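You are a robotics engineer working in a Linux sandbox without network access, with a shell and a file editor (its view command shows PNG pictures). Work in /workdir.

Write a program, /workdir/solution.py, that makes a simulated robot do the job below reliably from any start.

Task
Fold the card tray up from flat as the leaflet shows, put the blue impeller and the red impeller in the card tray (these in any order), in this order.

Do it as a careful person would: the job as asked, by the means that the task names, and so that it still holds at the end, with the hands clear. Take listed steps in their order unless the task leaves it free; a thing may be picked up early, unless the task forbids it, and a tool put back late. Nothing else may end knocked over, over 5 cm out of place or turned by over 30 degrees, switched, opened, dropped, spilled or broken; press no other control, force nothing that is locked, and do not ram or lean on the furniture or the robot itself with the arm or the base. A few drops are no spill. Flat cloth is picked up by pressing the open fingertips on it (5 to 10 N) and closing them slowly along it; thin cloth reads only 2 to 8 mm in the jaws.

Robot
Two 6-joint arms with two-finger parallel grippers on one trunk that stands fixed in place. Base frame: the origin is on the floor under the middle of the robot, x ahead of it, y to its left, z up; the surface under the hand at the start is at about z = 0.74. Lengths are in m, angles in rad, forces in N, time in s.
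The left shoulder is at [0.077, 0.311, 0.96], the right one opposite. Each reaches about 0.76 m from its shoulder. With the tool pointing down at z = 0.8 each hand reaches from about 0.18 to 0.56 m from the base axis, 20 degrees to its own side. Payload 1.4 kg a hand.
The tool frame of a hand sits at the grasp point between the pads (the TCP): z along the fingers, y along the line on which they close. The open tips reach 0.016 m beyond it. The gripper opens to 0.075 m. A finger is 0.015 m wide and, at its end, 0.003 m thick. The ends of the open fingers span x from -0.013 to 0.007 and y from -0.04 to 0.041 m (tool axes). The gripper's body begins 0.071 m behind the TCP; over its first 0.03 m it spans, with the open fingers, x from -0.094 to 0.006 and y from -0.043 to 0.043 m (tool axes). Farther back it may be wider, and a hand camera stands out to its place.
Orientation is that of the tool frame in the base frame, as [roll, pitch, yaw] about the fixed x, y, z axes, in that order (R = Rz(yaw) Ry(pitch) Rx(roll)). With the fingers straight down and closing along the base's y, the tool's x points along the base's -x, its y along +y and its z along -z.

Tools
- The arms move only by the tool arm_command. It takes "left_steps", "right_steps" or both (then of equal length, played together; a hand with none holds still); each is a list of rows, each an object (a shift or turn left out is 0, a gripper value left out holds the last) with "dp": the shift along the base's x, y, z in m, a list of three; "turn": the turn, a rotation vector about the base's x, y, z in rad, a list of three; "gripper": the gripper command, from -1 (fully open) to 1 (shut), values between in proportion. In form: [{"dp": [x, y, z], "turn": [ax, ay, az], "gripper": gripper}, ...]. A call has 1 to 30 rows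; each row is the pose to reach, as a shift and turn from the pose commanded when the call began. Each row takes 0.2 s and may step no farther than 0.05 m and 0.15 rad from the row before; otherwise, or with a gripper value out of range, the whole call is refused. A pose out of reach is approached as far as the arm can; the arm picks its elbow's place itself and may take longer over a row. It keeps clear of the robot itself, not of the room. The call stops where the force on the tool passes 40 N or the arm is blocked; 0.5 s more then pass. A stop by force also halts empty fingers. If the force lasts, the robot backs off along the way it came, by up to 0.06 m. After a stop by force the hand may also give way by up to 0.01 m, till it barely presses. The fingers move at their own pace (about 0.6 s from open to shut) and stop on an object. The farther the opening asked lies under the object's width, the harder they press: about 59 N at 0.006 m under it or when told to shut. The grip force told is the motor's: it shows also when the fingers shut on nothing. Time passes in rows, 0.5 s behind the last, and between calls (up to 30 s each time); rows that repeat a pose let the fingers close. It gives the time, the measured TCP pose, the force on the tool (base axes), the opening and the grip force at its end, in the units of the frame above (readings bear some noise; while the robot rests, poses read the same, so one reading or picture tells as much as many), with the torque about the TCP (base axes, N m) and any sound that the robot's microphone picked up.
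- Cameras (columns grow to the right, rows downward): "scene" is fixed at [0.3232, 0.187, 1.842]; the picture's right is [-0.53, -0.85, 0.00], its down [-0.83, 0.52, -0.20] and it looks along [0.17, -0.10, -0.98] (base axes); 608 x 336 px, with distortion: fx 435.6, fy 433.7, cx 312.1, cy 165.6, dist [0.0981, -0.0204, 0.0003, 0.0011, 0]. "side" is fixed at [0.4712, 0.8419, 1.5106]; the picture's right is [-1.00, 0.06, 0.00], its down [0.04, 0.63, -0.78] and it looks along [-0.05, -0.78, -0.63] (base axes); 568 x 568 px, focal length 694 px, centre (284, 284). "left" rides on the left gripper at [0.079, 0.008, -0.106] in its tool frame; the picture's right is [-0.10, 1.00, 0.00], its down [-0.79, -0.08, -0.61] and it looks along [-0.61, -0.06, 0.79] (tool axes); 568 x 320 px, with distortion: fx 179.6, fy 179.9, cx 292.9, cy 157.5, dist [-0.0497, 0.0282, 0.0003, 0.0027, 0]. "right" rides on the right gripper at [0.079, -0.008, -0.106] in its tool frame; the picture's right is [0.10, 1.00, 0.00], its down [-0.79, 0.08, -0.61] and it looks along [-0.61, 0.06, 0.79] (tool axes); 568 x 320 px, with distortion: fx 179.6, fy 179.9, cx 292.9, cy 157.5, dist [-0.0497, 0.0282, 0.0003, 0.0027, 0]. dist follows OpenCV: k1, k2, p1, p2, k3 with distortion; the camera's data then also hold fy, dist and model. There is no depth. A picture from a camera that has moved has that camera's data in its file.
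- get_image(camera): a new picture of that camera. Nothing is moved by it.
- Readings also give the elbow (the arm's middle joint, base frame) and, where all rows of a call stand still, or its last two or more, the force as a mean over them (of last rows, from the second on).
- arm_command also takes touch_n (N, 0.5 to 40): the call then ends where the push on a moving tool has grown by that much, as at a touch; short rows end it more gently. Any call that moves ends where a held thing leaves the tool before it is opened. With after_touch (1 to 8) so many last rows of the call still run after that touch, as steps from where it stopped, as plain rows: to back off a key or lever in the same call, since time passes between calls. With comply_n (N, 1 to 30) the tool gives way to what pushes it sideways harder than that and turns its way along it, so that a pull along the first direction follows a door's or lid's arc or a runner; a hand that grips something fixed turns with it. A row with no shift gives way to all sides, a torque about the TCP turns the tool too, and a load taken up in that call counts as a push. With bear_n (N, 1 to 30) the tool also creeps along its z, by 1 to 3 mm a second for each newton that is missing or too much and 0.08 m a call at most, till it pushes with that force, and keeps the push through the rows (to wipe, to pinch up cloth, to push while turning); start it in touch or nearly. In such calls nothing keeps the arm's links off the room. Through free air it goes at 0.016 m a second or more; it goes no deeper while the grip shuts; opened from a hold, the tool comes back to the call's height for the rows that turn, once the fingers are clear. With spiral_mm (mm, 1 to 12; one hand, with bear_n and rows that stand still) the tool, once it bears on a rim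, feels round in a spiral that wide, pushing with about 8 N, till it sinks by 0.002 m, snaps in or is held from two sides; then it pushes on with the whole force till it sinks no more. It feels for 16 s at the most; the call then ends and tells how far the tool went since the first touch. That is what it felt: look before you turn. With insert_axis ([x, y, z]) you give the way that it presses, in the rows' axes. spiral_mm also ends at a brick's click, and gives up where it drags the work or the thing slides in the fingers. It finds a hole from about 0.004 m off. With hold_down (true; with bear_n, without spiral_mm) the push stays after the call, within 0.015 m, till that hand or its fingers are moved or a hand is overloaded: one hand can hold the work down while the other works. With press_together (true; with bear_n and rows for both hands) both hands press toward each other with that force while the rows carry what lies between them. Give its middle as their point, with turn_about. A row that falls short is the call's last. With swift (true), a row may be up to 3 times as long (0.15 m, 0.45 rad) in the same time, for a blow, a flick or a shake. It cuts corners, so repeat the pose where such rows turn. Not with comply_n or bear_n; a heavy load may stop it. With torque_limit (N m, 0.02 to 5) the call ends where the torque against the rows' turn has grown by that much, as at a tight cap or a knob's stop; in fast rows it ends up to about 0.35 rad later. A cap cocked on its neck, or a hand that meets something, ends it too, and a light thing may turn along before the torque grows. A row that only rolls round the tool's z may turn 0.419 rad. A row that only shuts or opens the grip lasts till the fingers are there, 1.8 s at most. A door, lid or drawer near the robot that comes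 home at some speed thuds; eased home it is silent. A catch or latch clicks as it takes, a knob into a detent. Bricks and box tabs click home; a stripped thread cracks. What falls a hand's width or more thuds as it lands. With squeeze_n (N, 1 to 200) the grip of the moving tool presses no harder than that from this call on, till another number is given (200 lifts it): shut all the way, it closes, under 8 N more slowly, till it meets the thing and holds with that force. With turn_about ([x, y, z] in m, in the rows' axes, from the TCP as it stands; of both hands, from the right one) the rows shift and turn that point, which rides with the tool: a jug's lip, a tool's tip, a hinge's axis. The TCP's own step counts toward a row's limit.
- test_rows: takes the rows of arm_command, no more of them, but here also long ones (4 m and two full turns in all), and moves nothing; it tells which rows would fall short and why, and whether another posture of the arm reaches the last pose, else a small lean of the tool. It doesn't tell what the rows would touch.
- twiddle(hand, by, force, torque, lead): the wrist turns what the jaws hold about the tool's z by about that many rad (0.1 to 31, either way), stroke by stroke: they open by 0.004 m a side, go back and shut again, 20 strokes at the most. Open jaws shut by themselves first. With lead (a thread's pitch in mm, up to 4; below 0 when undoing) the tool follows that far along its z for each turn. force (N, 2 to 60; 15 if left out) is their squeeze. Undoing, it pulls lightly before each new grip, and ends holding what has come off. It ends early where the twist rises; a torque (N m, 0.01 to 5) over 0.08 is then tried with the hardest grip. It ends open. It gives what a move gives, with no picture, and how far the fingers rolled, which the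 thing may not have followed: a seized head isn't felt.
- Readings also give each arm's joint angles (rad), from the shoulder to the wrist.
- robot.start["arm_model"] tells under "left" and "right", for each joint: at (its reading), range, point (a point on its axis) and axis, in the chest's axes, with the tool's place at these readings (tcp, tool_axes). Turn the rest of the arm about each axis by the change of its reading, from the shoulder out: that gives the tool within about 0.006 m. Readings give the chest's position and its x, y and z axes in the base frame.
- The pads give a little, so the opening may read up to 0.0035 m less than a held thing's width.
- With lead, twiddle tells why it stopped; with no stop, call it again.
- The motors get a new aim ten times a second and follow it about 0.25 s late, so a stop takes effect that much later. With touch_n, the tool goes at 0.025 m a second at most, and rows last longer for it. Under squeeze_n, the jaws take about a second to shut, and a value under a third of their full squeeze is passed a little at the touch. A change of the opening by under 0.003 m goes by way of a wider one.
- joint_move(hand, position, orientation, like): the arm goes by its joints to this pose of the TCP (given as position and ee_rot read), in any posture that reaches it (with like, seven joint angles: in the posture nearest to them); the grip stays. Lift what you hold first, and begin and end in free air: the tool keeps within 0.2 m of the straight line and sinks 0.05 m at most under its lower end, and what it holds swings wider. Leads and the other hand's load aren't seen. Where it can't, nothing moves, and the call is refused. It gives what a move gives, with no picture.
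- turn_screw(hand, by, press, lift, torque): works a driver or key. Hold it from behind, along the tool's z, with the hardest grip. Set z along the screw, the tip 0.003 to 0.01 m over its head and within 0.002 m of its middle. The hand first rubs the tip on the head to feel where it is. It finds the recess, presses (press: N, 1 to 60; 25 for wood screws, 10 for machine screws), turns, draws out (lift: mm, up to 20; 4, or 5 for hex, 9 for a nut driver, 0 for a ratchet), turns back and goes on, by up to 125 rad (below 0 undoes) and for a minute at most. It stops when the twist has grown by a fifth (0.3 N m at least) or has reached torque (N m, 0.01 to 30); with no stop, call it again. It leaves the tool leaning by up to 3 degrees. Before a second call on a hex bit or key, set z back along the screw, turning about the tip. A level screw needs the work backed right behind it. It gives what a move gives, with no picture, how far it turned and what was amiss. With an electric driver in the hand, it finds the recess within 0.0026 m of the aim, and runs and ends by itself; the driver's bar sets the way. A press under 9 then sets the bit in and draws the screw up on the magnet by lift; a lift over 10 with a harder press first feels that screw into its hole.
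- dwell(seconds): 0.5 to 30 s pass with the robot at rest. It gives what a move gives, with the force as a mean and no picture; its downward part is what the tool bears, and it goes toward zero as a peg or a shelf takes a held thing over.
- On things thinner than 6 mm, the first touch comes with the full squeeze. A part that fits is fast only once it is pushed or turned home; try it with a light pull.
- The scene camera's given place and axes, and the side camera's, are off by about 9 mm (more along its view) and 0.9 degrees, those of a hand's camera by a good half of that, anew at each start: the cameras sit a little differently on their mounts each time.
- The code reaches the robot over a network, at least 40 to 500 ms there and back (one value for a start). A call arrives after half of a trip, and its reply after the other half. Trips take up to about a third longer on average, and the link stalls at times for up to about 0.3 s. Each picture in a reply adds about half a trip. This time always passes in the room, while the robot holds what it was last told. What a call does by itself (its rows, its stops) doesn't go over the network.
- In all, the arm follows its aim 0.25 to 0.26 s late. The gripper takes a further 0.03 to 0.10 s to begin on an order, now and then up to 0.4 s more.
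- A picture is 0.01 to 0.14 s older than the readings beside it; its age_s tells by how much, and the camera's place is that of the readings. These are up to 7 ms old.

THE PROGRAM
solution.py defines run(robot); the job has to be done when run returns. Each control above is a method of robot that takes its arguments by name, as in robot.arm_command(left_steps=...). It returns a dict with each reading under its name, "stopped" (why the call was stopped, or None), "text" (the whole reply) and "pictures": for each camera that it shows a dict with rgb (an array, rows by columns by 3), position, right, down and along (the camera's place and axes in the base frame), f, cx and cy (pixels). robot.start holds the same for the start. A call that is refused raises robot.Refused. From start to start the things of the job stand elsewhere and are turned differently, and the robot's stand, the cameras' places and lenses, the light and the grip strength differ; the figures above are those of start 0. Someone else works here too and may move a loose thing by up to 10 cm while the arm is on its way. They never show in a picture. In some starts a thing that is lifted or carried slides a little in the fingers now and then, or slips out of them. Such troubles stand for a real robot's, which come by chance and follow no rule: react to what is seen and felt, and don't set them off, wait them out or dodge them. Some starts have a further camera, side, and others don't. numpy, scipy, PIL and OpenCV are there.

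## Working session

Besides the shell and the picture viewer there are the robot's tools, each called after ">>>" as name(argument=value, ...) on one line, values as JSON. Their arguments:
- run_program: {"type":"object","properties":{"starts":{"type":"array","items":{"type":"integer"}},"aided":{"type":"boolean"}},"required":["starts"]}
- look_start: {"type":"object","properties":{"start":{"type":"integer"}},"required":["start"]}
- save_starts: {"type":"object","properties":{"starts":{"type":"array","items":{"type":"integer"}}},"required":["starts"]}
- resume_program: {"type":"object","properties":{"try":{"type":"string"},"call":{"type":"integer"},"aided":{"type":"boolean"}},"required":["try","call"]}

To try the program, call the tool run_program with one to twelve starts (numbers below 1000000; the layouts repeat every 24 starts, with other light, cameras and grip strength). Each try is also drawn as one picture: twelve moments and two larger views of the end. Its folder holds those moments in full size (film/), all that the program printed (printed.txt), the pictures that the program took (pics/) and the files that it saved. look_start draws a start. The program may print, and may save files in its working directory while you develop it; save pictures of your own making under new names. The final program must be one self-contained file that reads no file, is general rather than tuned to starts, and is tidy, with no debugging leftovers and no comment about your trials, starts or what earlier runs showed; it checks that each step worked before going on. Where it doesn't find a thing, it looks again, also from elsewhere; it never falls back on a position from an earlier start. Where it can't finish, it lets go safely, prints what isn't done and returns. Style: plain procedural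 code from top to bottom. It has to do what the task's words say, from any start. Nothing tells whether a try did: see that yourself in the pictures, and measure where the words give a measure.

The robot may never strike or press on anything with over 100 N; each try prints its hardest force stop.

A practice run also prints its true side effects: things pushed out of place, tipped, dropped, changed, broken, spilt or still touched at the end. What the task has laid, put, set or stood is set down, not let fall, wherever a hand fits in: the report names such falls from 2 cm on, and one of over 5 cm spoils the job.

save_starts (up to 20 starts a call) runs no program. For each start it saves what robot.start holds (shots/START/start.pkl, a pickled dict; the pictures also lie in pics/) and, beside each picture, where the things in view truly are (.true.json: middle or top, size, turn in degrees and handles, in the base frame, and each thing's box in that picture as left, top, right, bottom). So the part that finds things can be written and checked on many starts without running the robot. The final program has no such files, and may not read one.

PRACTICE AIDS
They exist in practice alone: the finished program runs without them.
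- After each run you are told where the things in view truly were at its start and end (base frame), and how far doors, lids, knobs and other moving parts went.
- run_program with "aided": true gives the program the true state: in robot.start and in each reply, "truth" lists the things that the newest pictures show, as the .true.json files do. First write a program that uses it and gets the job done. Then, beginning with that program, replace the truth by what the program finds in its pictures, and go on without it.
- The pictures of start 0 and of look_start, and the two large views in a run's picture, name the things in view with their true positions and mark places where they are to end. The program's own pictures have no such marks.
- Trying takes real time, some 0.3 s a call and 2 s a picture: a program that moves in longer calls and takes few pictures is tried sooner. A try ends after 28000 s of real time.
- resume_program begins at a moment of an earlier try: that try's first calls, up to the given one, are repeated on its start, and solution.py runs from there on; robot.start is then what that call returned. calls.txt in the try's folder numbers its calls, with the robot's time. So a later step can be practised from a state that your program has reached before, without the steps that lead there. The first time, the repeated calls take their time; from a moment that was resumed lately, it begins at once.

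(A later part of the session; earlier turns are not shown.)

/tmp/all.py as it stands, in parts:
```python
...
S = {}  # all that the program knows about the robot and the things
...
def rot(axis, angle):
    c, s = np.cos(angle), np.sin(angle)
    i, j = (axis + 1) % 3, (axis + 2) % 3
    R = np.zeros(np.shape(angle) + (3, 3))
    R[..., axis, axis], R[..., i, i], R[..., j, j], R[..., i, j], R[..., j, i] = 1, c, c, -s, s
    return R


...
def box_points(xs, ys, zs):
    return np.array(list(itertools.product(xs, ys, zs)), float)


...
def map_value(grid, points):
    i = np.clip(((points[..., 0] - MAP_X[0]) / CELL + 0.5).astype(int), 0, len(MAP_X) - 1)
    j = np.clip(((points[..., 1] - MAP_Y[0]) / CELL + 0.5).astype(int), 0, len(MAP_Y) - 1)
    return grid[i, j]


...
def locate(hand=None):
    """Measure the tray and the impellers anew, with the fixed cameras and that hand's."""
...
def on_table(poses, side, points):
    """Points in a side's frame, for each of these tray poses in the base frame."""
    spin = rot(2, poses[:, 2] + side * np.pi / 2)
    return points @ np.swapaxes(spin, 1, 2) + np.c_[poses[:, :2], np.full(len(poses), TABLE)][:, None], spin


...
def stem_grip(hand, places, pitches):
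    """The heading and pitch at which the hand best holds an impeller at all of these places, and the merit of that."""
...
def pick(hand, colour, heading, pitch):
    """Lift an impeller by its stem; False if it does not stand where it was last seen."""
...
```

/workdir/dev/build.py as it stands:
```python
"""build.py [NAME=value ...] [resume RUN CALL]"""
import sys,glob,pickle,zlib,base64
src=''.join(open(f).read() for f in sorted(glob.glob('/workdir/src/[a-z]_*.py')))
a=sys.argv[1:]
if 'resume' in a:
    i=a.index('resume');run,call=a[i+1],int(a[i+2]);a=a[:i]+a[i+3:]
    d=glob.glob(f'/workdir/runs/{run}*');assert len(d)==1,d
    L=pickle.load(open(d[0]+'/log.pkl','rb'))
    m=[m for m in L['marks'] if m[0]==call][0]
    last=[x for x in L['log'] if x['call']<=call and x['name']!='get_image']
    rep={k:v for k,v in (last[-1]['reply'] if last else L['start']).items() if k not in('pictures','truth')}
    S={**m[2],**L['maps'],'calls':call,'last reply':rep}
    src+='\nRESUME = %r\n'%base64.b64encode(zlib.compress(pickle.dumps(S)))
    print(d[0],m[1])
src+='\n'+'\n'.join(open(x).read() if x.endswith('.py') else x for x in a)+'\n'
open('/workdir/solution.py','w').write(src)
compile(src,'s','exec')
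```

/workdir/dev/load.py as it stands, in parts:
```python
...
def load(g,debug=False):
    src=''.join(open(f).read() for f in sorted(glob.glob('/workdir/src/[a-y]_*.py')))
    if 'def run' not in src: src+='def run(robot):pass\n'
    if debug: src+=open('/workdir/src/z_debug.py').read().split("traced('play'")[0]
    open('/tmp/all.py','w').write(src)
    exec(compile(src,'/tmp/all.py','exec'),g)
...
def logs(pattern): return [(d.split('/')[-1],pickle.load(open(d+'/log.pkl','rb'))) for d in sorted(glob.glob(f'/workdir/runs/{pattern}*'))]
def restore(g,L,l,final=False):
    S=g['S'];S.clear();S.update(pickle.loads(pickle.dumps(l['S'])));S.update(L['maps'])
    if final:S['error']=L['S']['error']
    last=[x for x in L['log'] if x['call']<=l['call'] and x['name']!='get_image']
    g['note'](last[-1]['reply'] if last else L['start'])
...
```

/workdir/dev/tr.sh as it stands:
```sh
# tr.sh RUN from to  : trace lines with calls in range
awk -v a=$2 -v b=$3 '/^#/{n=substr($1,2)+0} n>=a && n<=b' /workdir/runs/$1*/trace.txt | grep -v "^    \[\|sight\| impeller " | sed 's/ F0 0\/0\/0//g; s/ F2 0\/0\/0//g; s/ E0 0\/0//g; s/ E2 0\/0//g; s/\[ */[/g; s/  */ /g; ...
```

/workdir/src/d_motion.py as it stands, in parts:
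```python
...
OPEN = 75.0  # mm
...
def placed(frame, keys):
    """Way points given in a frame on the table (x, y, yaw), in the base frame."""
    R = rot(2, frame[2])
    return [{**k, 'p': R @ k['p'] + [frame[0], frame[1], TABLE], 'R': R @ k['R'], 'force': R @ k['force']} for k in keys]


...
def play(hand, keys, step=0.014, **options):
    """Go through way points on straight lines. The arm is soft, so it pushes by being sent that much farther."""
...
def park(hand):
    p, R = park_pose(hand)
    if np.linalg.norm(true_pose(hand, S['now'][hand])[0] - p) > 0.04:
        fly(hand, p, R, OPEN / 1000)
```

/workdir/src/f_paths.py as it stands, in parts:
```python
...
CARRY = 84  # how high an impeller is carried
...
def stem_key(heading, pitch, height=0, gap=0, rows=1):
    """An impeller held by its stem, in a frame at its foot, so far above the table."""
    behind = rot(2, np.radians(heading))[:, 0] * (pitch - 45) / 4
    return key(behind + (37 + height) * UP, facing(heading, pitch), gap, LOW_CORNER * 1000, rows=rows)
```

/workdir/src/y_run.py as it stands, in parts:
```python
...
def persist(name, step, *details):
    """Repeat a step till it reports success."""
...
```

```bash
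cd /workdir; cat src/i_impeller.py; cat src/c_map.py
```

```text
def stem_grip(hand, places, pitches):
    """The heading and pitch at which the hand best holds an impeller at all of these places, and the merit of that."""
    heading = np.degrees(np.arctan2(*(np.mean(places, 0) - SHOULDER[hand][:2])[::-1]))
    grips = [(heading + off, pitch) for pitch in pitches for off in (0, 25, -25, 55, -55)]
    merits = []
    for heading, pitch in grips:
        task = (Stance(hand, 0, 0, pitch, 0), [stem_key(heading, pitch, gap=40), stem_key(heading, pitch, CARRY)])
        merits.append(free_room(hand, *task_poses(task, np.c_[places, np.zeros(len(places))])).min())
    number = np.argmax(np.minimum(merits, 0.01) - 0.00002 * np.arange(len(grips)))
    return grips[number], merits[number]


def search_impeller(colour):
    """Look for an impeller with the fixed cameras, the arms out of the way, and then with the hands' cameras."""
    for hand in HANDS:
        park(hand)
    for camera in S['fixed']:
        found = find_impeller(look(camera), colour, S['tray'], 0.7)
        if found:
            S['impeller'][colour] = found[0]
            return
    for hand in HANDS:
        for p, R in viewpoints(hand, np.r_[0.45, SHOULDER[hand][1] * 0.8, TABLE], 4):
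            fly(hand, p, R, OPEN / 1000)
            found = find_impeller(look(hand), colour, S['tray'], 0.7)
            if found:
                S['impeller'][colour] = found[0]
                return
        park(hand)
    raise Trouble(f'the {colour} impeller is not to be seen')


def pick(hand, colour, heading, pitch):
    """Lift an impeller by its stem; False if it does not stand where it was last seen."""
    def go(*steps, **options):
        rise = (place[2] - TABLE - S['height error'][hand]) * 1000
        play(hand, placed(np.r_[place[:2], 0], [stem_key(heading, pitch, rise + height, *rest) for height, *rest in steps]), **options)

    park(OTHER[hand])
    place = S['impeller'][colour]
    above = placed(np.r_[place[:2], 0], [stem_key(heading, min(pitch, 25), CARRY)])[0]
    backs = tool_place(above) - np.arange(0.025, 0.2, 0.01)[:, None] * rot(2, np.radians(heading))[:, 0]
    room = free_room(hand, backs, np.array([above['R']] * len(backs)), OPEN / 1000)
    fly(hand, backs[np.argmax(np.minimum(room, 0.005))], above['R'], OPEN / 1000)
    found = find_impeller(look(hand), colour, place, 0.15)
    if not found:
        del S['impeller'][colour]
        return False
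    S['impeller'][colour] = found[0]
    if np.linalg.norm(found[0] - place) > 0.03:
        return False
    place = found[0]
    go((50, OPEN), step=0.025)
    for _ in range(3):
        go((26, OPEN, 2), step=0.025)
        found = gauge_impeller(look(hand), colour, place)
        if not found or np.linalg.norm(found[0] - place) > 0.04:
            go((CARRY, OPEN), step=0.025)
            return False
        place = np.r_[found[0][:2], np.clip(found[0][2], TABLE - 0.015, TABLE + 0.015)]
        go((22, 50, 2), (0, 50, 4))
        send(hand, [2 * S['aim'][hand] - S['now'][hand]] * 9, [0.05] * 2 + [0.024] * 2 + [0] * 5)
        if 0.006 < finger_gap(hand) < 0.014:
            go((10, 0, 2), (CARRY, 0), step=0.02)
            break
        go((0, OPEN, 3))
    check_gap(hand, 6, 14, f'the {colour} impeller')
    return True


def set_down(hand, colour, heading, pitch, place, height):
    frame = np.r_[place, 0]
    play(hand, placed(frame, [stem_key(heading, pitch, CARRY)]), step=0.03)
    check_gap(hand, 6, 14, f'the {colour} impeller')
    play(hand, placed(frame, [stem_key(heading, pitch, height + 14), stem_key(heading, pitch, height - 2, rows=4)]), step=0.02)
    play(hand, placed(frame, [stem_key(heading, pitch, height - 2, 32, 3), stem_key(heading, pitch, CARRY, 32)]), step=0.02)
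    S['impeller'][colour] = np.r_[place, TABLE]


def set_aside(colour, avoid):
    """Stand an impeller on a free spot in easy reach, clear of these points and of the middle of the work."""
    release()
    place = S['impeller'][colour]
    spots = box_points(np.arange(0.26, 0.66, 0.02), np.arange(-0.5, 0.51, 0.02), [TABLE])
    others = [p for name, p in S['impeller'].items() if name != colour]
    avoid = np.concatenate([avoid[:, :2], rim_points(S['tray'])[:, :2], np.reshape(others, (-1, 3))[:, :2]])
    clear = np.linalg.norm(spots[:, None, :2] - avoid, axis=-1).min(1)
    room = np.min([map_value(S['inside'], spots) - 0.045, map_value(S['clutter'], spots) - 0.06,
                   leaflet_distance(spots) - 0.06, clear - 0.05], 0)
    score = np.minimum(room, 0.012) * 6 + np.minimum(clear, 0.14) - 0.15 * np.linalg.norm(spots - place, axis=1)
    best = None
    for hand in HANDS:
        far = np.linalg.norm(spots[:, :2] - SHOULDER[hand][:2], axis=1)
        for number in np.argsort(-np.where((far > 0.22) & (far < 0.5) & (room > 0), score, -1))[:10]:
            grip, merit = stem_grip(hand, [place[:2], spots[number, :2]], (15, 30, 45, 54, 62, 66))
            if room[number] > 0 and (best is None or score[number] + 10 * min(merit, 0.003) > best[0]):
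                best = (score[number] + 10 * min(merit, 0.003), hand, grip, spots[number, :2])
    if best is None:
        raise Trouble(f'no free spot for the {colour} impeller')
    _, hand, grip, spot = best
    if pick(hand, colour, *grip):
        set_down(hand, colour, *grip, spot, 0)


def make_way(tasks, poses):
    """Set aside an impeller that is in the way of the tray at these poses or of the tasks; True if there was one."""
    poses = np.array(poses)
    points = [outline_at(poses).reshape(-1, 3)]
    radii = [np.zeros(len(points[0]))]
    for task in tasks:
        middles, radius = hand_balls(*task_poses(task, poses))
        points.append(middles.reshape(-1, 3))
        radii.append(np.broadcast_to(radius, middles.shape[:-1]).ravel())
    points, radii = np.concatenate(points), np.concatenate(radii)
    for colour in list(S['impeller']):
        if (impeller_distance(colour, points) - radii).min() < 0.008:
            set_aside(colour, points[points[:, 2] - radii < TABLE + 0.06])
            return True
    return False


def in_tray(colour):
    n, t, _ = (S['impeller'][colour] - [*S['tray'][:2], 0]) @ rot(2, S['tray'][2]) * 1000
    return abs(n) < 68 and abs(t) < 38


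def put_in(colour):
    """Stand an impeller in the half of the tray that is nearer to it, or in the one that is still free."""
    release()
    if colour not in S['impeller']:
        search_impeller(colour)
    place, axis = S['impeller'][colour], rot(2, S['tray'][2])[:2, 0]
    taken = [S['impeller'][name] for name in S['impeller'] if name != colour and in_tray(name)]
    half = -np.sign((taken[0][:2] - S['tray'][:2]) @ axis) if taken else np.sign((place[:2] - S['tray'][:2]) @ axis)
    spot = S['tray'][:2] + 0.036 * half * axis
    if not in_tray(colour):
        options = {hand: stem_grip(hand, [place[:2], spot], (15, 24, 32)) for hand in HANDS}
        hand = max(HANDS, key=lambda hand: options[hand][1])
        grip, merit = options[hand]
        if merit < -0.002:
            set_aside(colour, np.zeros((0, 3)))
            return False
        if not pick(hand, colour, *grip):
            return False
        locate()
        set_down(hand, colour, *grip, S['tray'][:2] + 0.036 * half * rot(2, S['tray'][2])[:2, 0], 3)
    for hand in HANDS:
        park(hand)
    del S['impeller'][colour]
    locate()
    return colour in S['impeller'] and in_tray(colour)


# ---------------------------------------------------------------- the table and what stands on it

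CELL = 0.005
MAP_X, MAP_Y = np.arange(0.05, 1.05, CELL), np.arange(-0.75, 0.75, CELL)
MAP_POINTS = box_points(MAP_X, MAP_Y, [TABLE]).reshape(len(MAP_X), len(MAP_Y), 3)
LEAFLET_HALF_WIDTH, LEAFLET_DEPTH, LEAFLET_HEIGHT = 0.21, 0.193, 0.265
IMPELLER = ((0.0, 0.028), (0.008, 0.028), (0.027, 0.017), (0.028, 0.0055), (0.047, 0.0055))  # height, radius


def map_value(grid, points):
    i = np.clip(((points[..., 0] - MAP_X[0]) / CELL + 0.5).astype(int), 0, len(MAP_X) - 1)
    j = np.clip(((points[..., 1] - MAP_Y[0]) / CELL + 0.5).astype(int), 0, len(MAP_Y) - 1)
    return grid[i, j]


def depth_in(mask):
    return cv2.distanceTransform(mask.astype(np.uint8), cv2.DIST_L2, 5) * CELL


def table_colour(view, tray):
    """Logarithmic colour of the table around the card."""
    index, flat, out, bare = contour(view, tray)
    pixels = project(view, (rim_points(tray, flat, RIM_PANEL[index]) + 0.015 * out)[bare])
    pixels = pixels[sample(view['free'], pixels) > 0.99]
    return np.array([np.median(sample(view['log'][..., c], pixels)) for c in range(3)])


def find_leaflet(view, tray):
    """The middle of the leaflet's front foot and the way it faces: a bright, leaning sheet on the grey table."""
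    white = np.clip(view['log'].min(-1) - table_colour(view, tray).min(), 0, 0.3) * view['free']
    slope = np.array([-LEAFLET_DEPTH / 2, 0, LEAFLET_HEIGHT]) / np.hypot(LEAFLET_DEPTH / 2, LEAFLET_HEIGHT)
    ts, ups = np.linspace(-0.2, 0.2, 17)[:, None] * [0, 1, 0], np.linspace(0.015, 0.15, 6)[:, None] * slope
    edge = np.array([0, LEAFLET_HALF_WIDTH, 0])
    inner = np.r_[ts + 0.009 * slope, ups + 0.955 * edge, ups - 0.955 * edge]
    outer = np.r_[ts + [0.009, 0, 0], ups + 1.05 * edge, ups - 1.05 * edge]
    places = box_points(np.arange(0.35, 0.95, 0.008), np.arange(-0.5, 0.5, 0.008), [TABLE])
    best = (0, None)
    for yaw in np.radians(np.arange(100, 260, 3)):
        ahead = (tray[:2] - places[:, :2]) @ [np.cos(yaw), np.sin(yaw)]
        near = places[(ahead > 0.09) & (np.linalg.norm(places[:, :2] - tray[:2], axis=1) < 0.45)]
        pixels = [project(view, near[:, None] + points @ rot(2, yaw).T) for points in (inner, outer)]
        score = ((sample(white, pixels[0]) - sample(white, pixels[1])) * sample(view['free'], pixels[1])).mean(1)
        if len(near) and score.max() > best[0]:
            best = (score.max(), np.r_[near[score.argmax(), :2], yaw])
    return best[1] if best[0] > 0.04 else None


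def leaflet_distance(points):
    x, y, yaw = S['leaflet']
    local = (points - [x, y, TABLE]) @ rot(2, yaw)
    half = LEAFLET_DEPTH / 2
    slant = ((abs(local[..., 0] + half) - half) * LEAFLET_HEIGHT + local[..., 2] * half) / np.hypot(half, LEAFLET_HEIGHT)
    beyond = np.maximum(abs(local[..., 1]) - LEAFLET_HALF_WIDTH, local[..., 2] - LEAFLET_HEIGHT)
    return np.where((slant > 0) & (beyond > 0), np.hypot(slant, beyond), np.maximum(slant, beyond))


def colour_mask(view, colour):
    red, green, blue = np.moveaxis(view['log'], -1, 0)
    if colour == 'red':
        return (red - green > 0.55) & (red - green > 2.2 * (green - blue))
    return (blue - red > 0.3) & (blue - green > 0.12)


def impeller_mask(view, place, shape=IMPELLER):
    mask = np.zeros(view['rgb'].shape[:2], np.uint8)
    circle = rot(2, np.linspace(0, 2 * np.pi, 25))[:, :, 0]
    rings = [project(view, place + height * UP + radius * circle) for height, radius in shape]
    for pair in zip(rings, rings[1:]):
        corners = np.clip(np.concatenate(pair), -2000, 2000)
        cv2.fillConvexPoly(mask, cv2.convexHull(np.round(corners * 16).astype(np.int32)), 1, shift=4)
    return mask > 0


def overlay(view, place, model, blob, axes):
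    """The place, shifted along these two axes, at which the model's picture has its middle on the blob's."""
    slope = (project(view, place + 0.001 * axes) - project(view, place)).T / 0.001
    return place + np.linalg.lstsq(slope, (np.argwhere(blob).mean(0) - np.argwhere(model).mean(0))[::-1], rcond=None)[0] @ axes


def find_impeller(view, colour, near, within):
    """Where the impeller of that colour stands on the table near a place, and how well its outline fits; None if unseen."""
    count, labels, stats, middles = cv2.connectedComponentsWithStats(colour_mask(view, colour).astype(np.uint8))
    free, best = view['free'] > 0.5, None
    for label in range(1, count):
        ray = view['R'] @ np.r_[(middles[label] - view['c']) / view['f'], 1]
        place = view['p'] + ray * (TABLE + 0.015 - view['p'][2]) / min(ray[2], -0.05) - 0.015 * UP
        if stats[label, cv2.CC_STAT_AREA] < 30 or np.linalg.norm(place[:2] - near[:2]) > within + 0.05:
            continue
        blob, match = (labels == label) & free, 0
        for _ in range(5):
            whole = impeller_mask(view, place)
            model = whole & free
            if min(model.sum(), blob.sum()) < 20:
                break
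            match = (model & blob).sum() / (model | blob).sum() * min(1, 1.6 * model.sum() / whole.sum())
            place = overlay(view, place, model, blob, np.eye(3)[:2])
        if match > 0.4 and np.linalg.norm(place[:2] - near[:2]) < within and (best is None or match > best[1]):
            best = (place, match)
    return best


def gauge_impeller(view, colour, place):
    """Seen from close by, the size of an impeller's disc tells its distance too. Gives its place and the fit, or None."""
    coloured, free = colour_mask(view, colour), view['free'] > 0.5
    for margin in np.r_[np.linspace(0.03, 0.007, 6), [0.007] * 8]:
        window = free & impeller_mask(view, place, ((-margin, 0.028 + margin), (0.008 + margin, 0.028 + margin)))
        model, blob = impeller_mask(view, place) & window, coloured & window
        if min(model.sum(), blob.sum()) < 200:
            return None
        farther = (np.sqrt(model.sum()) - 1.15) / np.sqrt(blob.sum())  # the model is drawn a pixel too wide
        place = overlay(view, place, model, blob, view['R'].T[:2])
        place = place + (place + 0.015 * UP - view['p']) * np.clip(farther - 1, -0.04, 0.04)
    return place, (model & blob).sum() / (model | blob).sum()


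def map_table(view, tray):
    """Chart how far each spot lies inside the table's edge, and how far from things that stand on the table."""
    pixels = project(view, MAP_POINTS)
    colour = np.stack([sample(view['log'][..., c], pixels) for c in range(3)], -1) - table_colour(view, tray)
    free, sheet = view['free'].copy(), box_points((0.015, -LEAFLET_DEPTH), (-0.225, 0.225), [0])
    sheet = np.r_[sheet, box_points([-LEAFLET_DEPTH / 2], (-0.235, 0.235), [LEAFLET_HEIGHT + 0.015])]
    paint_hull(free, view, sheet @ rot(2, S['leaflet'][2]).T + [*S['leaflet'][:2], TABLE])
    seen = sample(free, pixels) > 0.99
    card = np.isfinite(first_hit(tray, view['p'], MAP_POINTS.reshape(-1, 3))).reshape(seen.shape)
    contrast = np.median((colour[..., 0] - colour[..., 2])[card & seen])
    grey = seen & (np.ptp(colour, axis=-1) < 0.4 * contrast) & (colour[..., 1] > -0.55) & (colour[..., 1] < 0.3)
    _, labels = cv2.connectedComponents(cv2.morphologyEx(grey.astype(np.uint8), cv2.MORPH_OPEN, np.ones((5, 5))))
    around = labels[(depth_in(~card) < 0.04) & (labels > 0)]
    top = np.isin(labels, np.flatnonzero(np.bincount(around) > 0.1 * len(around)))
    top &= np.linalg.norm(MAP_POINTS[..., :2] - tray[:2], axis=-1) < 0.6
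    table = np.zeros(seen.shape, np.uint8)
    cv2.fillConvexPoly(table, cv2.convexHull(np.argwhere(top)[:, ::-1].astype(np.int32)), 1)
    S['inside'] = depth_in(table) - depth_in(1 - table)
    clutter = seen & ~grey & (S['inside'] > 0.015) & (depth_in(~card) > 0.012)
    for name in COLOURS:
        if name in S['impeller']:
            shadow = cv2.dilate(impeller_mask(view, S['impeller'][name]).astype(np.float32), np.ones((13, 13)))
            clutter &= sample(shadow, pixels) == 0
    S['clutter'] = depth_in(1 - cv2.morphologyEx(clutter.astype(np.uint8), cv2.MORPH_OPEN, np.ones((3, 3))))
```

```bash
cd /workdir; bash dev/tr.sh 059_start18 304 318 130; bash dev/tr.sh 059_start23 369 382 110;  bash dev/tr.sh 059_start14 322 335 110; ls runs/059_start18/pics | tail -24 | grep png | tr '\n' ' '; cat dev/t_close.py
```

```text
#304 t600 r [-150 0 110] err [1 1 2] F [0 -1 -3] gap 74.6/0 @369,-9,92.3 W 87/86 E0 ?/90 E2 90/90 F0 90/80/99 F2 90/81/99
#304 t600 ==== -> True
#304 t600 ==== STEP blue
#305 t602 l [55 63 33] err [-2 -1 -2] F [1 0 2] gap 36.1/0 @366,-15,92.3 W 87/86 E0 ?/90 E2 90/90 F0 90/80/99 F2 90/81/99
#306 t604 l [55 65 95] err [-1 -1 3] F [0 0 -1] gap 36.1/0 @366,-15,92.3 W 87/86 E0 ?/90 E2 90/90 F0 90/80/99 F2 90/81/99
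#307 t608 fly left @366,-15,92.3 W 87/86 E0 ?/90 E2 90/90 F0 90/80/99 F2 90/81/99
#308 t610 fly right @366,-15,92.0 W 87/86 E0 ?/? E2 90/90 F0 ?/?/? F2 90/81/99
#310 t612 r go to [-414 -77 88] err [4 3 -1] F [0 0 1] gap 74.6/0 @366,-15,92.0 W 87/86 E0 ?/? E2 90/90 F0 ?/?/? F2 90/81/99
#311 t614 r go to [-414 -77 64] err [4 3 -1] F [0 0 1] gap 74.6/0 @366,-15,92.0 W 87/86 E0 ?/? E2 90/90 F0 ?/?/? F2 90/81/99
#312 t614 close look blue (array([-72., 37., -3.]), 0.94)
#313 t616 r go to [-414 -77 122] err [3 1 1] F [0 0 0] gap 74.6/0 @366,-15,92.0 W 87/86 E0 ?/? E2 90/90 F0 ?/?/? F2 90/81/99
#313 t616 ==== -> False
#313 t616 ==== STEP blue
#314 t617 fly right @366,-15,92.0 W 87/86 E0 ?/? E2 90/90 F0 ?/?/? F2 90/81/99
#315 t617 ==== -> False
#315 t617 ==== STEP blue
#316 t619 fly right @366,-15,92.0 W 87/86 E0 ?/? E2 90/90 F0 ?/?/? F2 90/81/99
#318 t621 r go to [-380 0 88] err [2 2 -2] F [0 0 2] gap 74.6/0 @366,-15,92.0 W 87/86 E0 ?/? E2 90/90 F0 ?/?/? F2 90/81/99
#369 t579 LOOK q0.78 [3 -1 0] {} | true @368,-9,92.0 W ?/? E0 ?/? E2 ?/90 F0 ?/?/? F2 ?/81/?
#369 t579 ==== -> True
#369 t579 ==== STEP red
#370 t582 fly left @368,-9,92.0 W ?/86 E0 ?/? E2 ?/90 F0 90/80/99 F2 ?/81/?
#372 t584 l go to [329 -319 85] err [-3 -1 -3] F [0 1 1] gap 75.0/0 @368,-9,92.0 W ?/86 E0 ?/? E2 ?/90 F0 90/8
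#373 t585 l go to [329 -319 61] err [-3 -1 3] F [0 0 0] gap 75.0/0 @368,-9,92.0 W ?/86 E0 ?/? E2 ?/90 F0 90/80
#374 t585 close look red (array([4., -2., -3.]), 0.95)
#375 t587 l go to [327 -323 32] err [-1 1 1] F [0 0 0] gap 50.0/0 @368,-9,92.0 W ?/86 E0 ?/? E2 ?/90 F0 90/80/
#376 t589 settled [-0. 1. -0.] gap 10.3
#377 t591 l go to [327 -323 116] err [-1 5 -9] F [0 0 1] gap 10.3/52 @368,-9,92.0 W ?/86 E0 ?/? E2 ?/90 F0 90/
#378 t593 l set_down to [256 -178 121] err [0 8 -3] F [0 -1 0] gap 10.3/52 @368,-9,92.0 W 88/86 E0 ?/? E2 90/9
#379 t595 l set_down to [256 -178 35] err [-1 5 -1] F [0 0 0] gap 10.3/52 @368,-9,92.0 W 88/86 E0 ?/? E2 90/90
#380 t598 l set_down to [256 -178 121] err [-1 0 4] F [0 -2 -2] gap 32.3/0 @368,-9,92.0 W 88/86 E0 ?/? E2 90/9
#380 t598 set down ('left', 'red', np.float64(0.09000661624455537), 45, array([0.54, 0.26]), 0)
#380 t598 ==== -> False
#380 t598 ==== STEP red
#381 t599 fly left @368,-9,92.0 W 88/86 E0 ?/? E2 90/90 F0 90/80/? F2 ?/81/98
#322 t523 LOOK q0.75 [0 -2 0] {} | true @367,10,81.0 W ?/? E0 ?/? E2 ?/? F0 90/80/? F2 ?/?/?
#322 t523 ==== -> True
#322 t523 ==== STEP red
#323 t527 fly left @367,10,81.0 W 88/86 E0 ?/? E2 ?/? F0 90/80/99 F2 ?/?/?
#325 t529 l go to [363 -321 87] err [0 2 -3] F [0 2 1] gap 74.9/0 @367,10,81.0 W ?/86 E0 ?/? E2 ?/? F0 90/80/?
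#326 t530 l go to [363 -321 63] err [0 1 -3] F [0 0 0] gap 74.9/0 @367,10,81.0 W ?/86 E0 ?/? E2 ?/? F0 90/80/?
#327 t530 close look red (array([2., 1., -3.]), 0.96)
#328 t532 l go to [364 -323 34] err [-1 2 -1] F [0 0 0] gap 49.9/0 @367,10,81.0 W ?/86 E0 ?/? E2 ?/? F0 90/80/
#329 t534 settled [1. -0. 6.] gap 10.3
#330 t536 l go to [364 -323 118] err [-2 8 -14] F [0 2 2] gap 10.3/53 @367,10,81.0 W ?/86 E0 ?/? E2 ?/? F0 90/
#331 t538 l set_down to [264 -140 121] err [-2 8 -9] F [0 0 1] gap 10.3/52 @367,10,81.0 W 88/86 E0 ?/? E2 90/?
#332 t540 l set_down to [264 -140 35] err [-1 -1 6] F [0 -6 -6] gap 10.3/53 @367,10,81.0 W 88/86 E0 ?/? E2 90/
#333 t543 l set_down to [264 -140 121] err [1 1 0] F [0 0 0] gap 32.4/0 @367,10,81.0 W 88/86 E0 ?/? E2 90/? F0
#333 t543 set down ('left', 'red', np.float64(-0.546277889340568), 54, array([0.54, 0.26]), 0)
#333 t543 ==== -> False
#333 t543 ==== STEP red
#334 t545 fly left @367,10,81.0 W 88/86 E0 ?/? E2 90/? F0 90/80/? F2 ?/79/100
347_right.png 350_right.png 354_scene.png 355_side.png 360_scene.png 361_side.png 363_left.png 366_left.png 370_scene.png 371_side.png 376_scene.png 377_side.png from load import *
load(globals(),True)
T=[]
for d in sorted(sum([glob.glob(f'/workdir/runs/{p}*') for p in sys.argv[1:]],[])):
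    L=pickle.load(open(d+'/log.pkl','rb'));log=L['log'];out=[]
    for i,l in enumerate(log[:-1]):
        if l['name']!='get_image' or l['kw']['camera'] not in HANDS or log[i+1]['name']=='get_image' or 'calibrated' not in l['S']['done']: continue
        restore(globals(),L,l);c=l['kw']['camera'];v=make_view(c,l['reply']['pictures'][c])
        p,R=tool_now(c);tip=p+R@LOW_CORNER
        for col in S['impeller']:
            near=S['impeller'][col]
            if np.linalg.norm((near-tip)[:2])>0.02 or tip[2]>TABLE+0.075: continue
            f=gauge_impeller(v,col,near)
            if not f: out.append('None'); continue
            out.append('%d%s %s %.2f'%(l['call'],col[0],np.round((f[0]-near)*1000).astype(int).tolist(),f[1]))
            k=3;im=cv2.resize(v['rgb'][...,::-1],None,fx=k,fy=k,interpolation=cv2.INTER_CUBIC)
            cs,_=cv2.findContours(cv2.resize(impeller_mask(v,f[0]).astype(np.uint8),None,fx=k,fy=k,interpolation=cv2.INTER_NEAREST),cv2.RETR_LIST,cv2.CHAIN_APPROX_NONE);cv2.drawContours(im,cs,-1,(0,255,0),1)
            x,y=(project(v,f[0]+0.02*UP)*k).astype(int)
            if len(out)<4: T.append(im[max(y-150,0):y+150,max(x-150,0):x+150])
    print(d[-7:],*out[:5],sep=' | ')
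sheet(T[:15],5)
```

```bash
cd /workdir; cat > dev/x11.py <<'EOF'
def work():
    colour = 'red'
    place = S['impeller'][colour]
    spot = S['tray'][:2] + rot(2, S['tray'][2])[:2, :2] @ [0.112, 0.0]
    grip, merit = stem_grip('left', [place[:2], spot], (15, 24, 32))
    pick('left', colour, *grip)
    frame = np.r_[spot, 0]
    play('left', placed(frame, [stem_key(*grip, CARRY)]), step=0.03)
    play('left', placed(frame, [stem_key(*grip, CARRY, OPEN, 4)]), step=0.03)
    park('left')
    locate()
    print([x for x in S['robot'].truth if 'red imp' in x['name']][-1], S['impeller'])
    persist(colour, put_in, colour)
EOF
python3 dev/build.py dev/x11.py resume 059_start18 331
```

```text
/workdir/runs/059_start18 red
```

>>> resume_program(try="059_start18", call=331, aided=true)

```text
start 18: the program ran to its end; ended at 699 s after 35 calls; force stops 0; side effects: sample red on the floor; sample red was dropped, not set down; picture: runs/060_start18/film.png
truly, at the start (base frame, m): card tray middle [0.465, -0.081, 0.741], turned -101.0 degrees; blue impeller middle [0.463, -0.419, 0.763], turned 83.0 degrees; card tray inside top [0.469, -0.082, 0.743], turned -101.0 degrees; red impeller middle [0.602, 0.221, 0.763], turned -93.0 degrees; card tray right inner wall middle [0.427, -0.269, 0.741], turned to 0.0 degrees (shut 90.0, open 0.0); card tray right wall top middle [0.434, -0.237, 0.741], turned to 0.0 degrees (shut 90.0, open 0.0); card tray right front ear middle [0.354, -0.183, 0.741], turned to 0.0 degrees (shut 90.0, open 0.0); card tray left inner wall middle [0.503, 0.107, 0.741], turned to 0.0 degrees (shut 90.0, open 0.0); card tray right outer wall middle [0.44, -0.206, 0.741], turned to 0.0 degrees (shut 90.0, open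 0.0); card tray left front ear middle [0.402, 0.057, 0.741], turned to 0.0 degrees (shut 90.0, open 0.0)
truly, at the end (base frame, m): card tray middle [0.366, -0.016, 0.741], turned -88.0 degrees; blue impeller middle [0.364, -0.054, 0.766], turned 76.0 degrees; card tray inside top [0.37, -0.015, 0.743], turned -88.0 degrees; red impeller middle [0.221, 0.511, 0.023], turned -13.0 degrees; card tray right wall top middle [0.37, -0.111, 0.8], turned to 80.6 degrees (shut 90.0, open 0.0); card tray right front ear middle [0.334, -0.112, 0.771], turned to 89.5 degrees (shut 90.0, open 0.0); card tray right outer wall middle [0.37, -0.114, 0.771], turned to 89.6 degrees (shut 90.0, open 0.0); card tray right inner wall middle [0.369, -0.107, 0.772], turned to 98.6 degrees (shut 90.0, open 0.0)
truly, parts that move: card tray right inner wall turns from 90 (shut) to 0 (open) degrees: 0 at the start, 0 to 120.5 on the way, 98.6 at the end; card tray right wall top turns from 90 (shut) to 0 (open) degrees: 0 at the start, 0 to 97.7 on the way, 80.6 at the end; card tray right front ear turns from 90 (shut) to 0 (open) degrees: 0 at the start, 0 to 158.3 on the way, 89.5 at the end; card tray left inner wall turns from 90 (shut) to 0 (open) degrees: 0 at the start, 0 to 120.5 on the way, 99.1 at the end; card tray right outer wall turns from 90 (shut) to 0 (open) degrees: 0 at the start, -2.2 to 90.4 on the way, 89.6 at the end; card tray left front ear turns from 90 (shut) to 0 (open) degrees: 0 at the start, 0 to 155.2 on the way, 89.5 at the end; card tray front wall turns from 90 (shut) to 0 (open) degrees: 0 at the start, 0 to 129.2 on the way, 86.9 at the end; card tray left outer wall turns from 90 (shut) to 0 (open) degrees: 0 at the start, 0 to 90.4 on the way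, 89.6 at the end
{'name': 'red impeller', 'centre': [0.221, 0.511, 0.023], 'size': [0.056, 0.056, 0.047], 'yaw': -13.0, 'tilt': 0, 'foot_top_z': [0.0, 0.047]} {'red': array([0.603, 0.203, 0.74 ]), 'blue': array([ 0.363, -0.059,  0.74 ])}
put_in: the left hand cannot reach there
put_in: the left hand cannot reach there
put_in: the left hand cannot reach there
put_in: the left hand cannot reach there
put_in: the left hand cannot reach there
put_in: the left hand cannot reach there
Not done: put_in did not work
t 692 10 {('wall', 3): 7, ('prise', 1): 3, ('prise', 3): 2, 'blue': 3, 'red': 9}
```

```bash
cd /workdir; cut -c1-150 runs/060_start18/trace.txt | sed 's/ @.*//' | head -40; ls runs/060_start18/pics | grep png | tail -22 | tr '\n' ' '
```

```text
#332 t648 fly left
#334 t650 l go to [ 218 -241   87] err [0 3 0] F [ 0 -1 -1] gap 75.0/0
#335 t652 l go to [ 218 -241   63] err [0 1 1] F [0 1 2] gap 75.0/0
#336 t652 close look red (array([ 5., -3., -5.]), 0.94)
#337 t654 l go to [ 214 -246   32] err [ 1  3 -2] F [0 0 1] gap 50.1/0
#338 t658 settled [-1.  1. -1.] gap 10.7
#339 t660 l go to [ 214 -246  116] err [  1   7 -11] F [0 0 3] gap 10.7/52
#340 t663 l work to [114   5 121] err [ 0  2 -4] F [1 1 3] gap 10.7/52
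   ** ['heard: thud']
#341 t665 l work to [114   5 121] err [ 0  1 -1] F [0 1 3] gap 74.7/0
#342 t668 fly left
#344 t668 LOOK q0.83 [0 1 1] {} | true
#344 t668 ==== STEP red
#345 t673 fly left
#346 t673 ==== -> False
#346 t673 ==== STEP red
#347 t678 fly left
#350 t681 fly left
#352 t685 fly left
#354 t688 fly left
#355 t688 impeller red (array([0.916, 0.359, 0.74 ]), np.float64(0.4935936546674802))
#355 t688 TROUBLE the left hand cannot reach there ['put_in', 'set_aside', 'pick', 'outer', 'fly', 'true_joints']
#356 t692 fly left
#358 t692 LOOK q0.83 [1 1 1] {} | true
#358 t692 ==== STEP red
#358 t692 TROUBLE the left hand cannot reach there ['put_in', 'set_aside', 'pick', 'outer', 'fly', 'true_joints']
#360 t692 LOOK q0.83 [1 1 1] {} | true
#360 t692 ==== STEP red
#360 t692 TROUBLE the left hand cannot reach there ['put_in', 'set_aside', 'pick', 'outer', 'fly', 'true_joints']
#362 t692 LOOK q0.83 [0 1 1] {} | true
#362 t692 ==== STEP red
#362 t692 TROUBLE the left hand cannot reach there ['put_in', 'set_aside', 'pick', 'outer', 'fly', 'true_joints']
#364 t692 LOOK q0.82 [0 1 1] {} | true
#364 t692 ==== STEP red
#364 t692 TROUBLE the left hand cannot reach there ['put_in', 'set_aside', 'pick', 'outer', 'fly', 'true_joints']
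#366 t692 LOOK q0.83 [0 1 1] {} | true
#366 t692 ==== STEP red
#366 t692 TROUBLE the left hand cannot reach there ['put_in', 'set_aside', 'pick', 'outer', 'fly', 'true_joints']
#366 t692 end; wall 95 s, cpu 3 s 03:17:55
378_side.png 380_left.png 383_left.png 391_scene.png 392_side.png 394_left.png 396_scene.png 397_side.png 399_left.png 401_left.png 403_left.png 405_scene.png 406_side.png 407_scene.png 408_side.png 409_scene.png 410_side.png 411_scene.png 412_side.png 413_scene.png 414_side.png 
```

View /workdir/runs/060_start18/film.png

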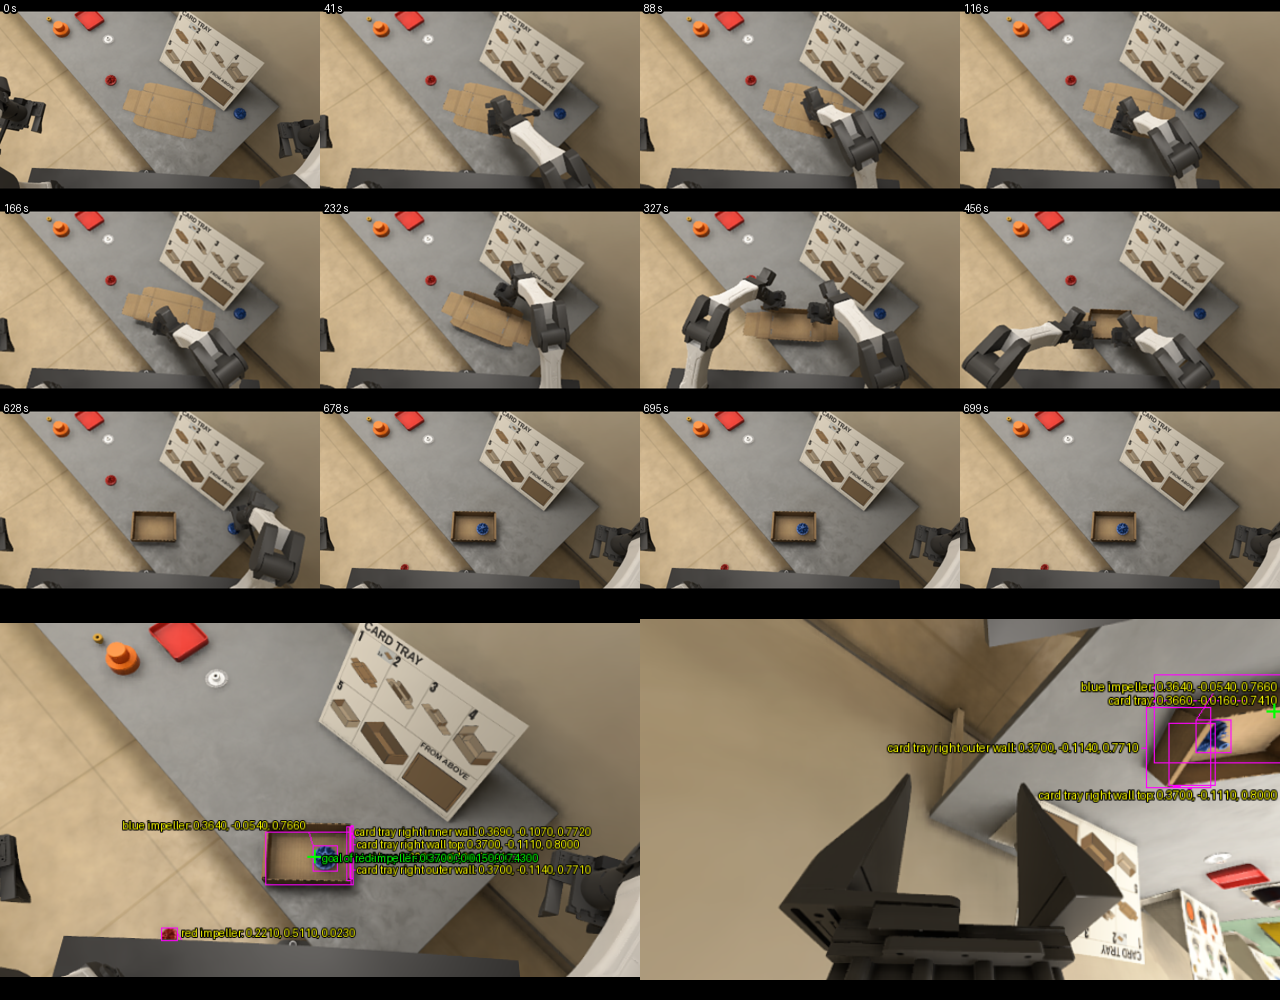

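```bash
cd /workdir/dev; cat > t_edge.py <<'EOF'
from load import *
load(globals(),True)
for pat in sys.argv[1:]:
  for name,L in logs(pat):
    restore(globals(),L,L['log'][-1])
    c=on_table(S['tray'][None,:3],0,box_points((-0.1,0.1),(-0.062,0.062),[0]))[0][0]
    print(name,np.round(S['tray'][:3]*[1000,1000,57.3]),np.round(map_value(S['inside'],c)*1000),round(float(map_value(S['inside'],S['tray']))*1000),np.round(S['leaflet'],2))
EOF
python3 t_edge.py 059 055
```

```text
059_start14 [367.  18.  82.] [217. 119.  98.   5.] 107 [ 0.62 -0.19  2.43]
059_start15 [375. -15.  88.] [195.  70. 200.  75.] 135 [0.64 0.11 3.16]
059_start18 [364. -20.  92.] [242. 140.  98.  11.] 126 [ 0.6  -0.2   2.48]
059_start21 [401.  22.  92.] [238. 154.  98.  14.] 128 [ 0.65 -0.14  2.37]
059_start22 [371. -62.  90.] [221. 133.  85.  -7.] 109 [ 0.64 -0.28  2.37]
059_start23 [375.  -2.  93.] [235. 145.  91.  10.] 119 [ 0.65 -0.07  2.43]
059_start24 [365. -16.  91.] [235. 130.  91.   5.] 119 [ 0.58 -0.26  2.37]
059_start25 [371.  94.  84.] [178.  60. 210.  85.] 130 [0.67 0.1  3.26]
059_start27 [357.  13.  84.] [224. 110. 105.   7.] 114 [ 0.57 -0.24  2.37]
059_start36 [378.   3.  92.] [258. 132. 270. 149.] 204 [ 0.67 -0.08  3.11]
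059_start43 [364. -22.  92.] [220. 110.  98.  18.] 124 [ 0.6  -0.18  2.53]
059_start44 [374.   2.  84.] [235. 135. 112.  16.] 126 [ 0.65 -0.09  2.58]
055_start10 [362. -32.  91.] [255. 130. 255. 130.] 190 [0.58 0.05 3.11]
055_start11 [341.  16.  86.] [207. 105.  74. -21.] 95 [ 0.65 -0.12  2.27]
055_start12 [396.  22.  91.] [281. 155. 290. 166.] 229 [ 0.67 -0.08  3.11]
055_start13 [387.  36.  86.] [224. 133.  95.   5.] 112 [ 0.58 -0.17  2.16]
055_start14 [370.   1.  82.] [235. 130. 123.  18.] 130 [ 0.62 -0.18  2.43]
055_start15 [ 439. -106.   70.] [200. 105. 290. 175.] 200 [0.64 0.11 3.16]
055_start16 [386. -11.  92.] [260. 135. 255. 130.] 195 [ 0.63 -0.02  3.16]
055_start17 [371.   4.  87.] [231. 140.  98.   5.] 119 [ 0.61 -0.21  2.27]
055_start18 [372. -36.  98.] [263. 160. 109.  32.] 147 [ 0.6  -0.19  2.48]
055_start19 [369. -19.  90.] [223. 109. 102.  18.] 128 [ 0.61 -0.18  2.53]
055_start20 [370.  -2.  84.] [238. 130. 112.  18.] 126 [ 0.65 -0.09  2.58]
055_start9 [428.   1.  84.] [221. 119.  98.  -5.] 112 [ 0.63 -0.2   2.16]
```

```bash
cd /workdir; sed -i 's/@ \[0.112, 0.0\]/@ [0.03, -0.072]/' dev/x11.py; python3 dev/build.py dev/x11.py resume 059_start18 331
```

```text
/workdir/runs/059_start18 red
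```

>>> resume_program(try="059_start18", call=331, aided=true)

```text
start 18: the program ran to its end; ended at 869 s after 83 calls; force stops 0; side effects: none; picture: runs/061_start18/film.png
truly, at the start (base frame, m): card tray middle [0.465, -0.081, 0.741], turned -101.0 degrees; blue impeller middle [0.463, -0.419, 0.763], turned 83.0 degrees; card tray inside top [0.469, -0.082, 0.743], turned -101.0 degrees; red impeller middle [0.602, 0.221, 0.763], turned -93.0 degrees; card tray right inner wall middle [0.427, -0.269, 0.741], turned to 0.0 degrees (shut 90.0, open 0.0); card tray right wall top middle [0.434, -0.237, 0.741], turned to 0.0 degrees (shut 90.0, open 0.0); card tray right front ear middle [0.354, -0.183, 0.741], turned to 0.0 degrees (shut 90.0, open 0.0); card tray left inner wall middle [0.503, 0.107, 0.741], turned to 0.0 degrees (shut 90.0, open 0.0); card tray right outer wall middle [0.44, -0.206, 0.741], turned to 0.0 degrees (shut 90.0, open 0.0); card tray left front ear middle [0.402, 0.057, 0.741], turned to 0.0 degrees (shut 90.0, open 0.0)
truly, at the end (base frame, m): card tray middle [0.366, -0.015, 0.741], turned -88.0 degrees; blue impeller middle [0.364, -0.054, 0.766], turned 76.0 degrees; card tray inside top [0.37, -0.014, 0.743], turned -88.0 degrees; red impeller middle [0.431, 0.024, 0.823], turned -93.0 degrees; card tray right wall top middle [0.369, -0.11, 0.8], turned to 80.6 degrees (shut 90.0, open 0.0); card tray right front ear middle [0.334, -0.111, 0.771], turned to 89.5 degrees (shut 90.0, open 0.0); card tray right outer wall middle [0.37, -0.113, 0.771], turned to 89.6 degrees (shut 90.0, open 0.0); card tray right inner wall middle [0.369, -0.106, 0.772], turned to 98.6 degrees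 (shut 90.0, open 0.0)
truly, parts that move: card tray right inner wall turns from 90 (shut) to 0 (open) degrees: 0 at the start, 0 to 98.6 on the way, 98.6 at the end; card tray right wall top turns from 90 (shut) to 0 (open) degrees: 0 at the start, 0 to 80.6 on the way, 80.6 at the end; card tray right front ear turns from 90 (shut) to 0 (open) degrees: 0 at the start, 0 to 89.5 on the way, 89.5 at the end; card tray left inner wall turns from 90 (shut) to 0 (open) degrees: 0 at the start, 0 to 99 on the way, 99 at the end; card tray right outer wall turns from 90 (shut) to 0 (open) degrees: 0 at the start, 0 to 89.6 on the way, 89.6 at the end; card tray left front ear turns from 90 (shut) to 0 (open) degrees: 0 at the start, 0 to 89.5 on the way, 89.5 at the end; card tray left back ear turns from 90 (shut) to 0 (open) degrees: 89.5 at the start, 89.5 to 89.5 on the way, 89.5 at the end; card tray left wall top turns from 90 (shut) to 0 (open) degrees: 80.2 at the start, 80.2 to 80.2 on the way, 80.2 at the end
{'name': 'red impeller', 'centre': [0.431, 0.024, 0.823], 'size': [0.056, 0.056, 0.047], 'yaw': -93.0, 'tilt': 4, 'foot_top_z': [0.797, 0.848]} {'red': array([0.447, 0.024, 0.74 ]), 'blue': array([ 0.363, -0.058,  0.74 ])}
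Not done: put_in did not work
t 869 10 {('wall', 3): 7, ('prise', 1): 3, ('prise', 3): 2, 'blue': 3, 'red': 25}
```

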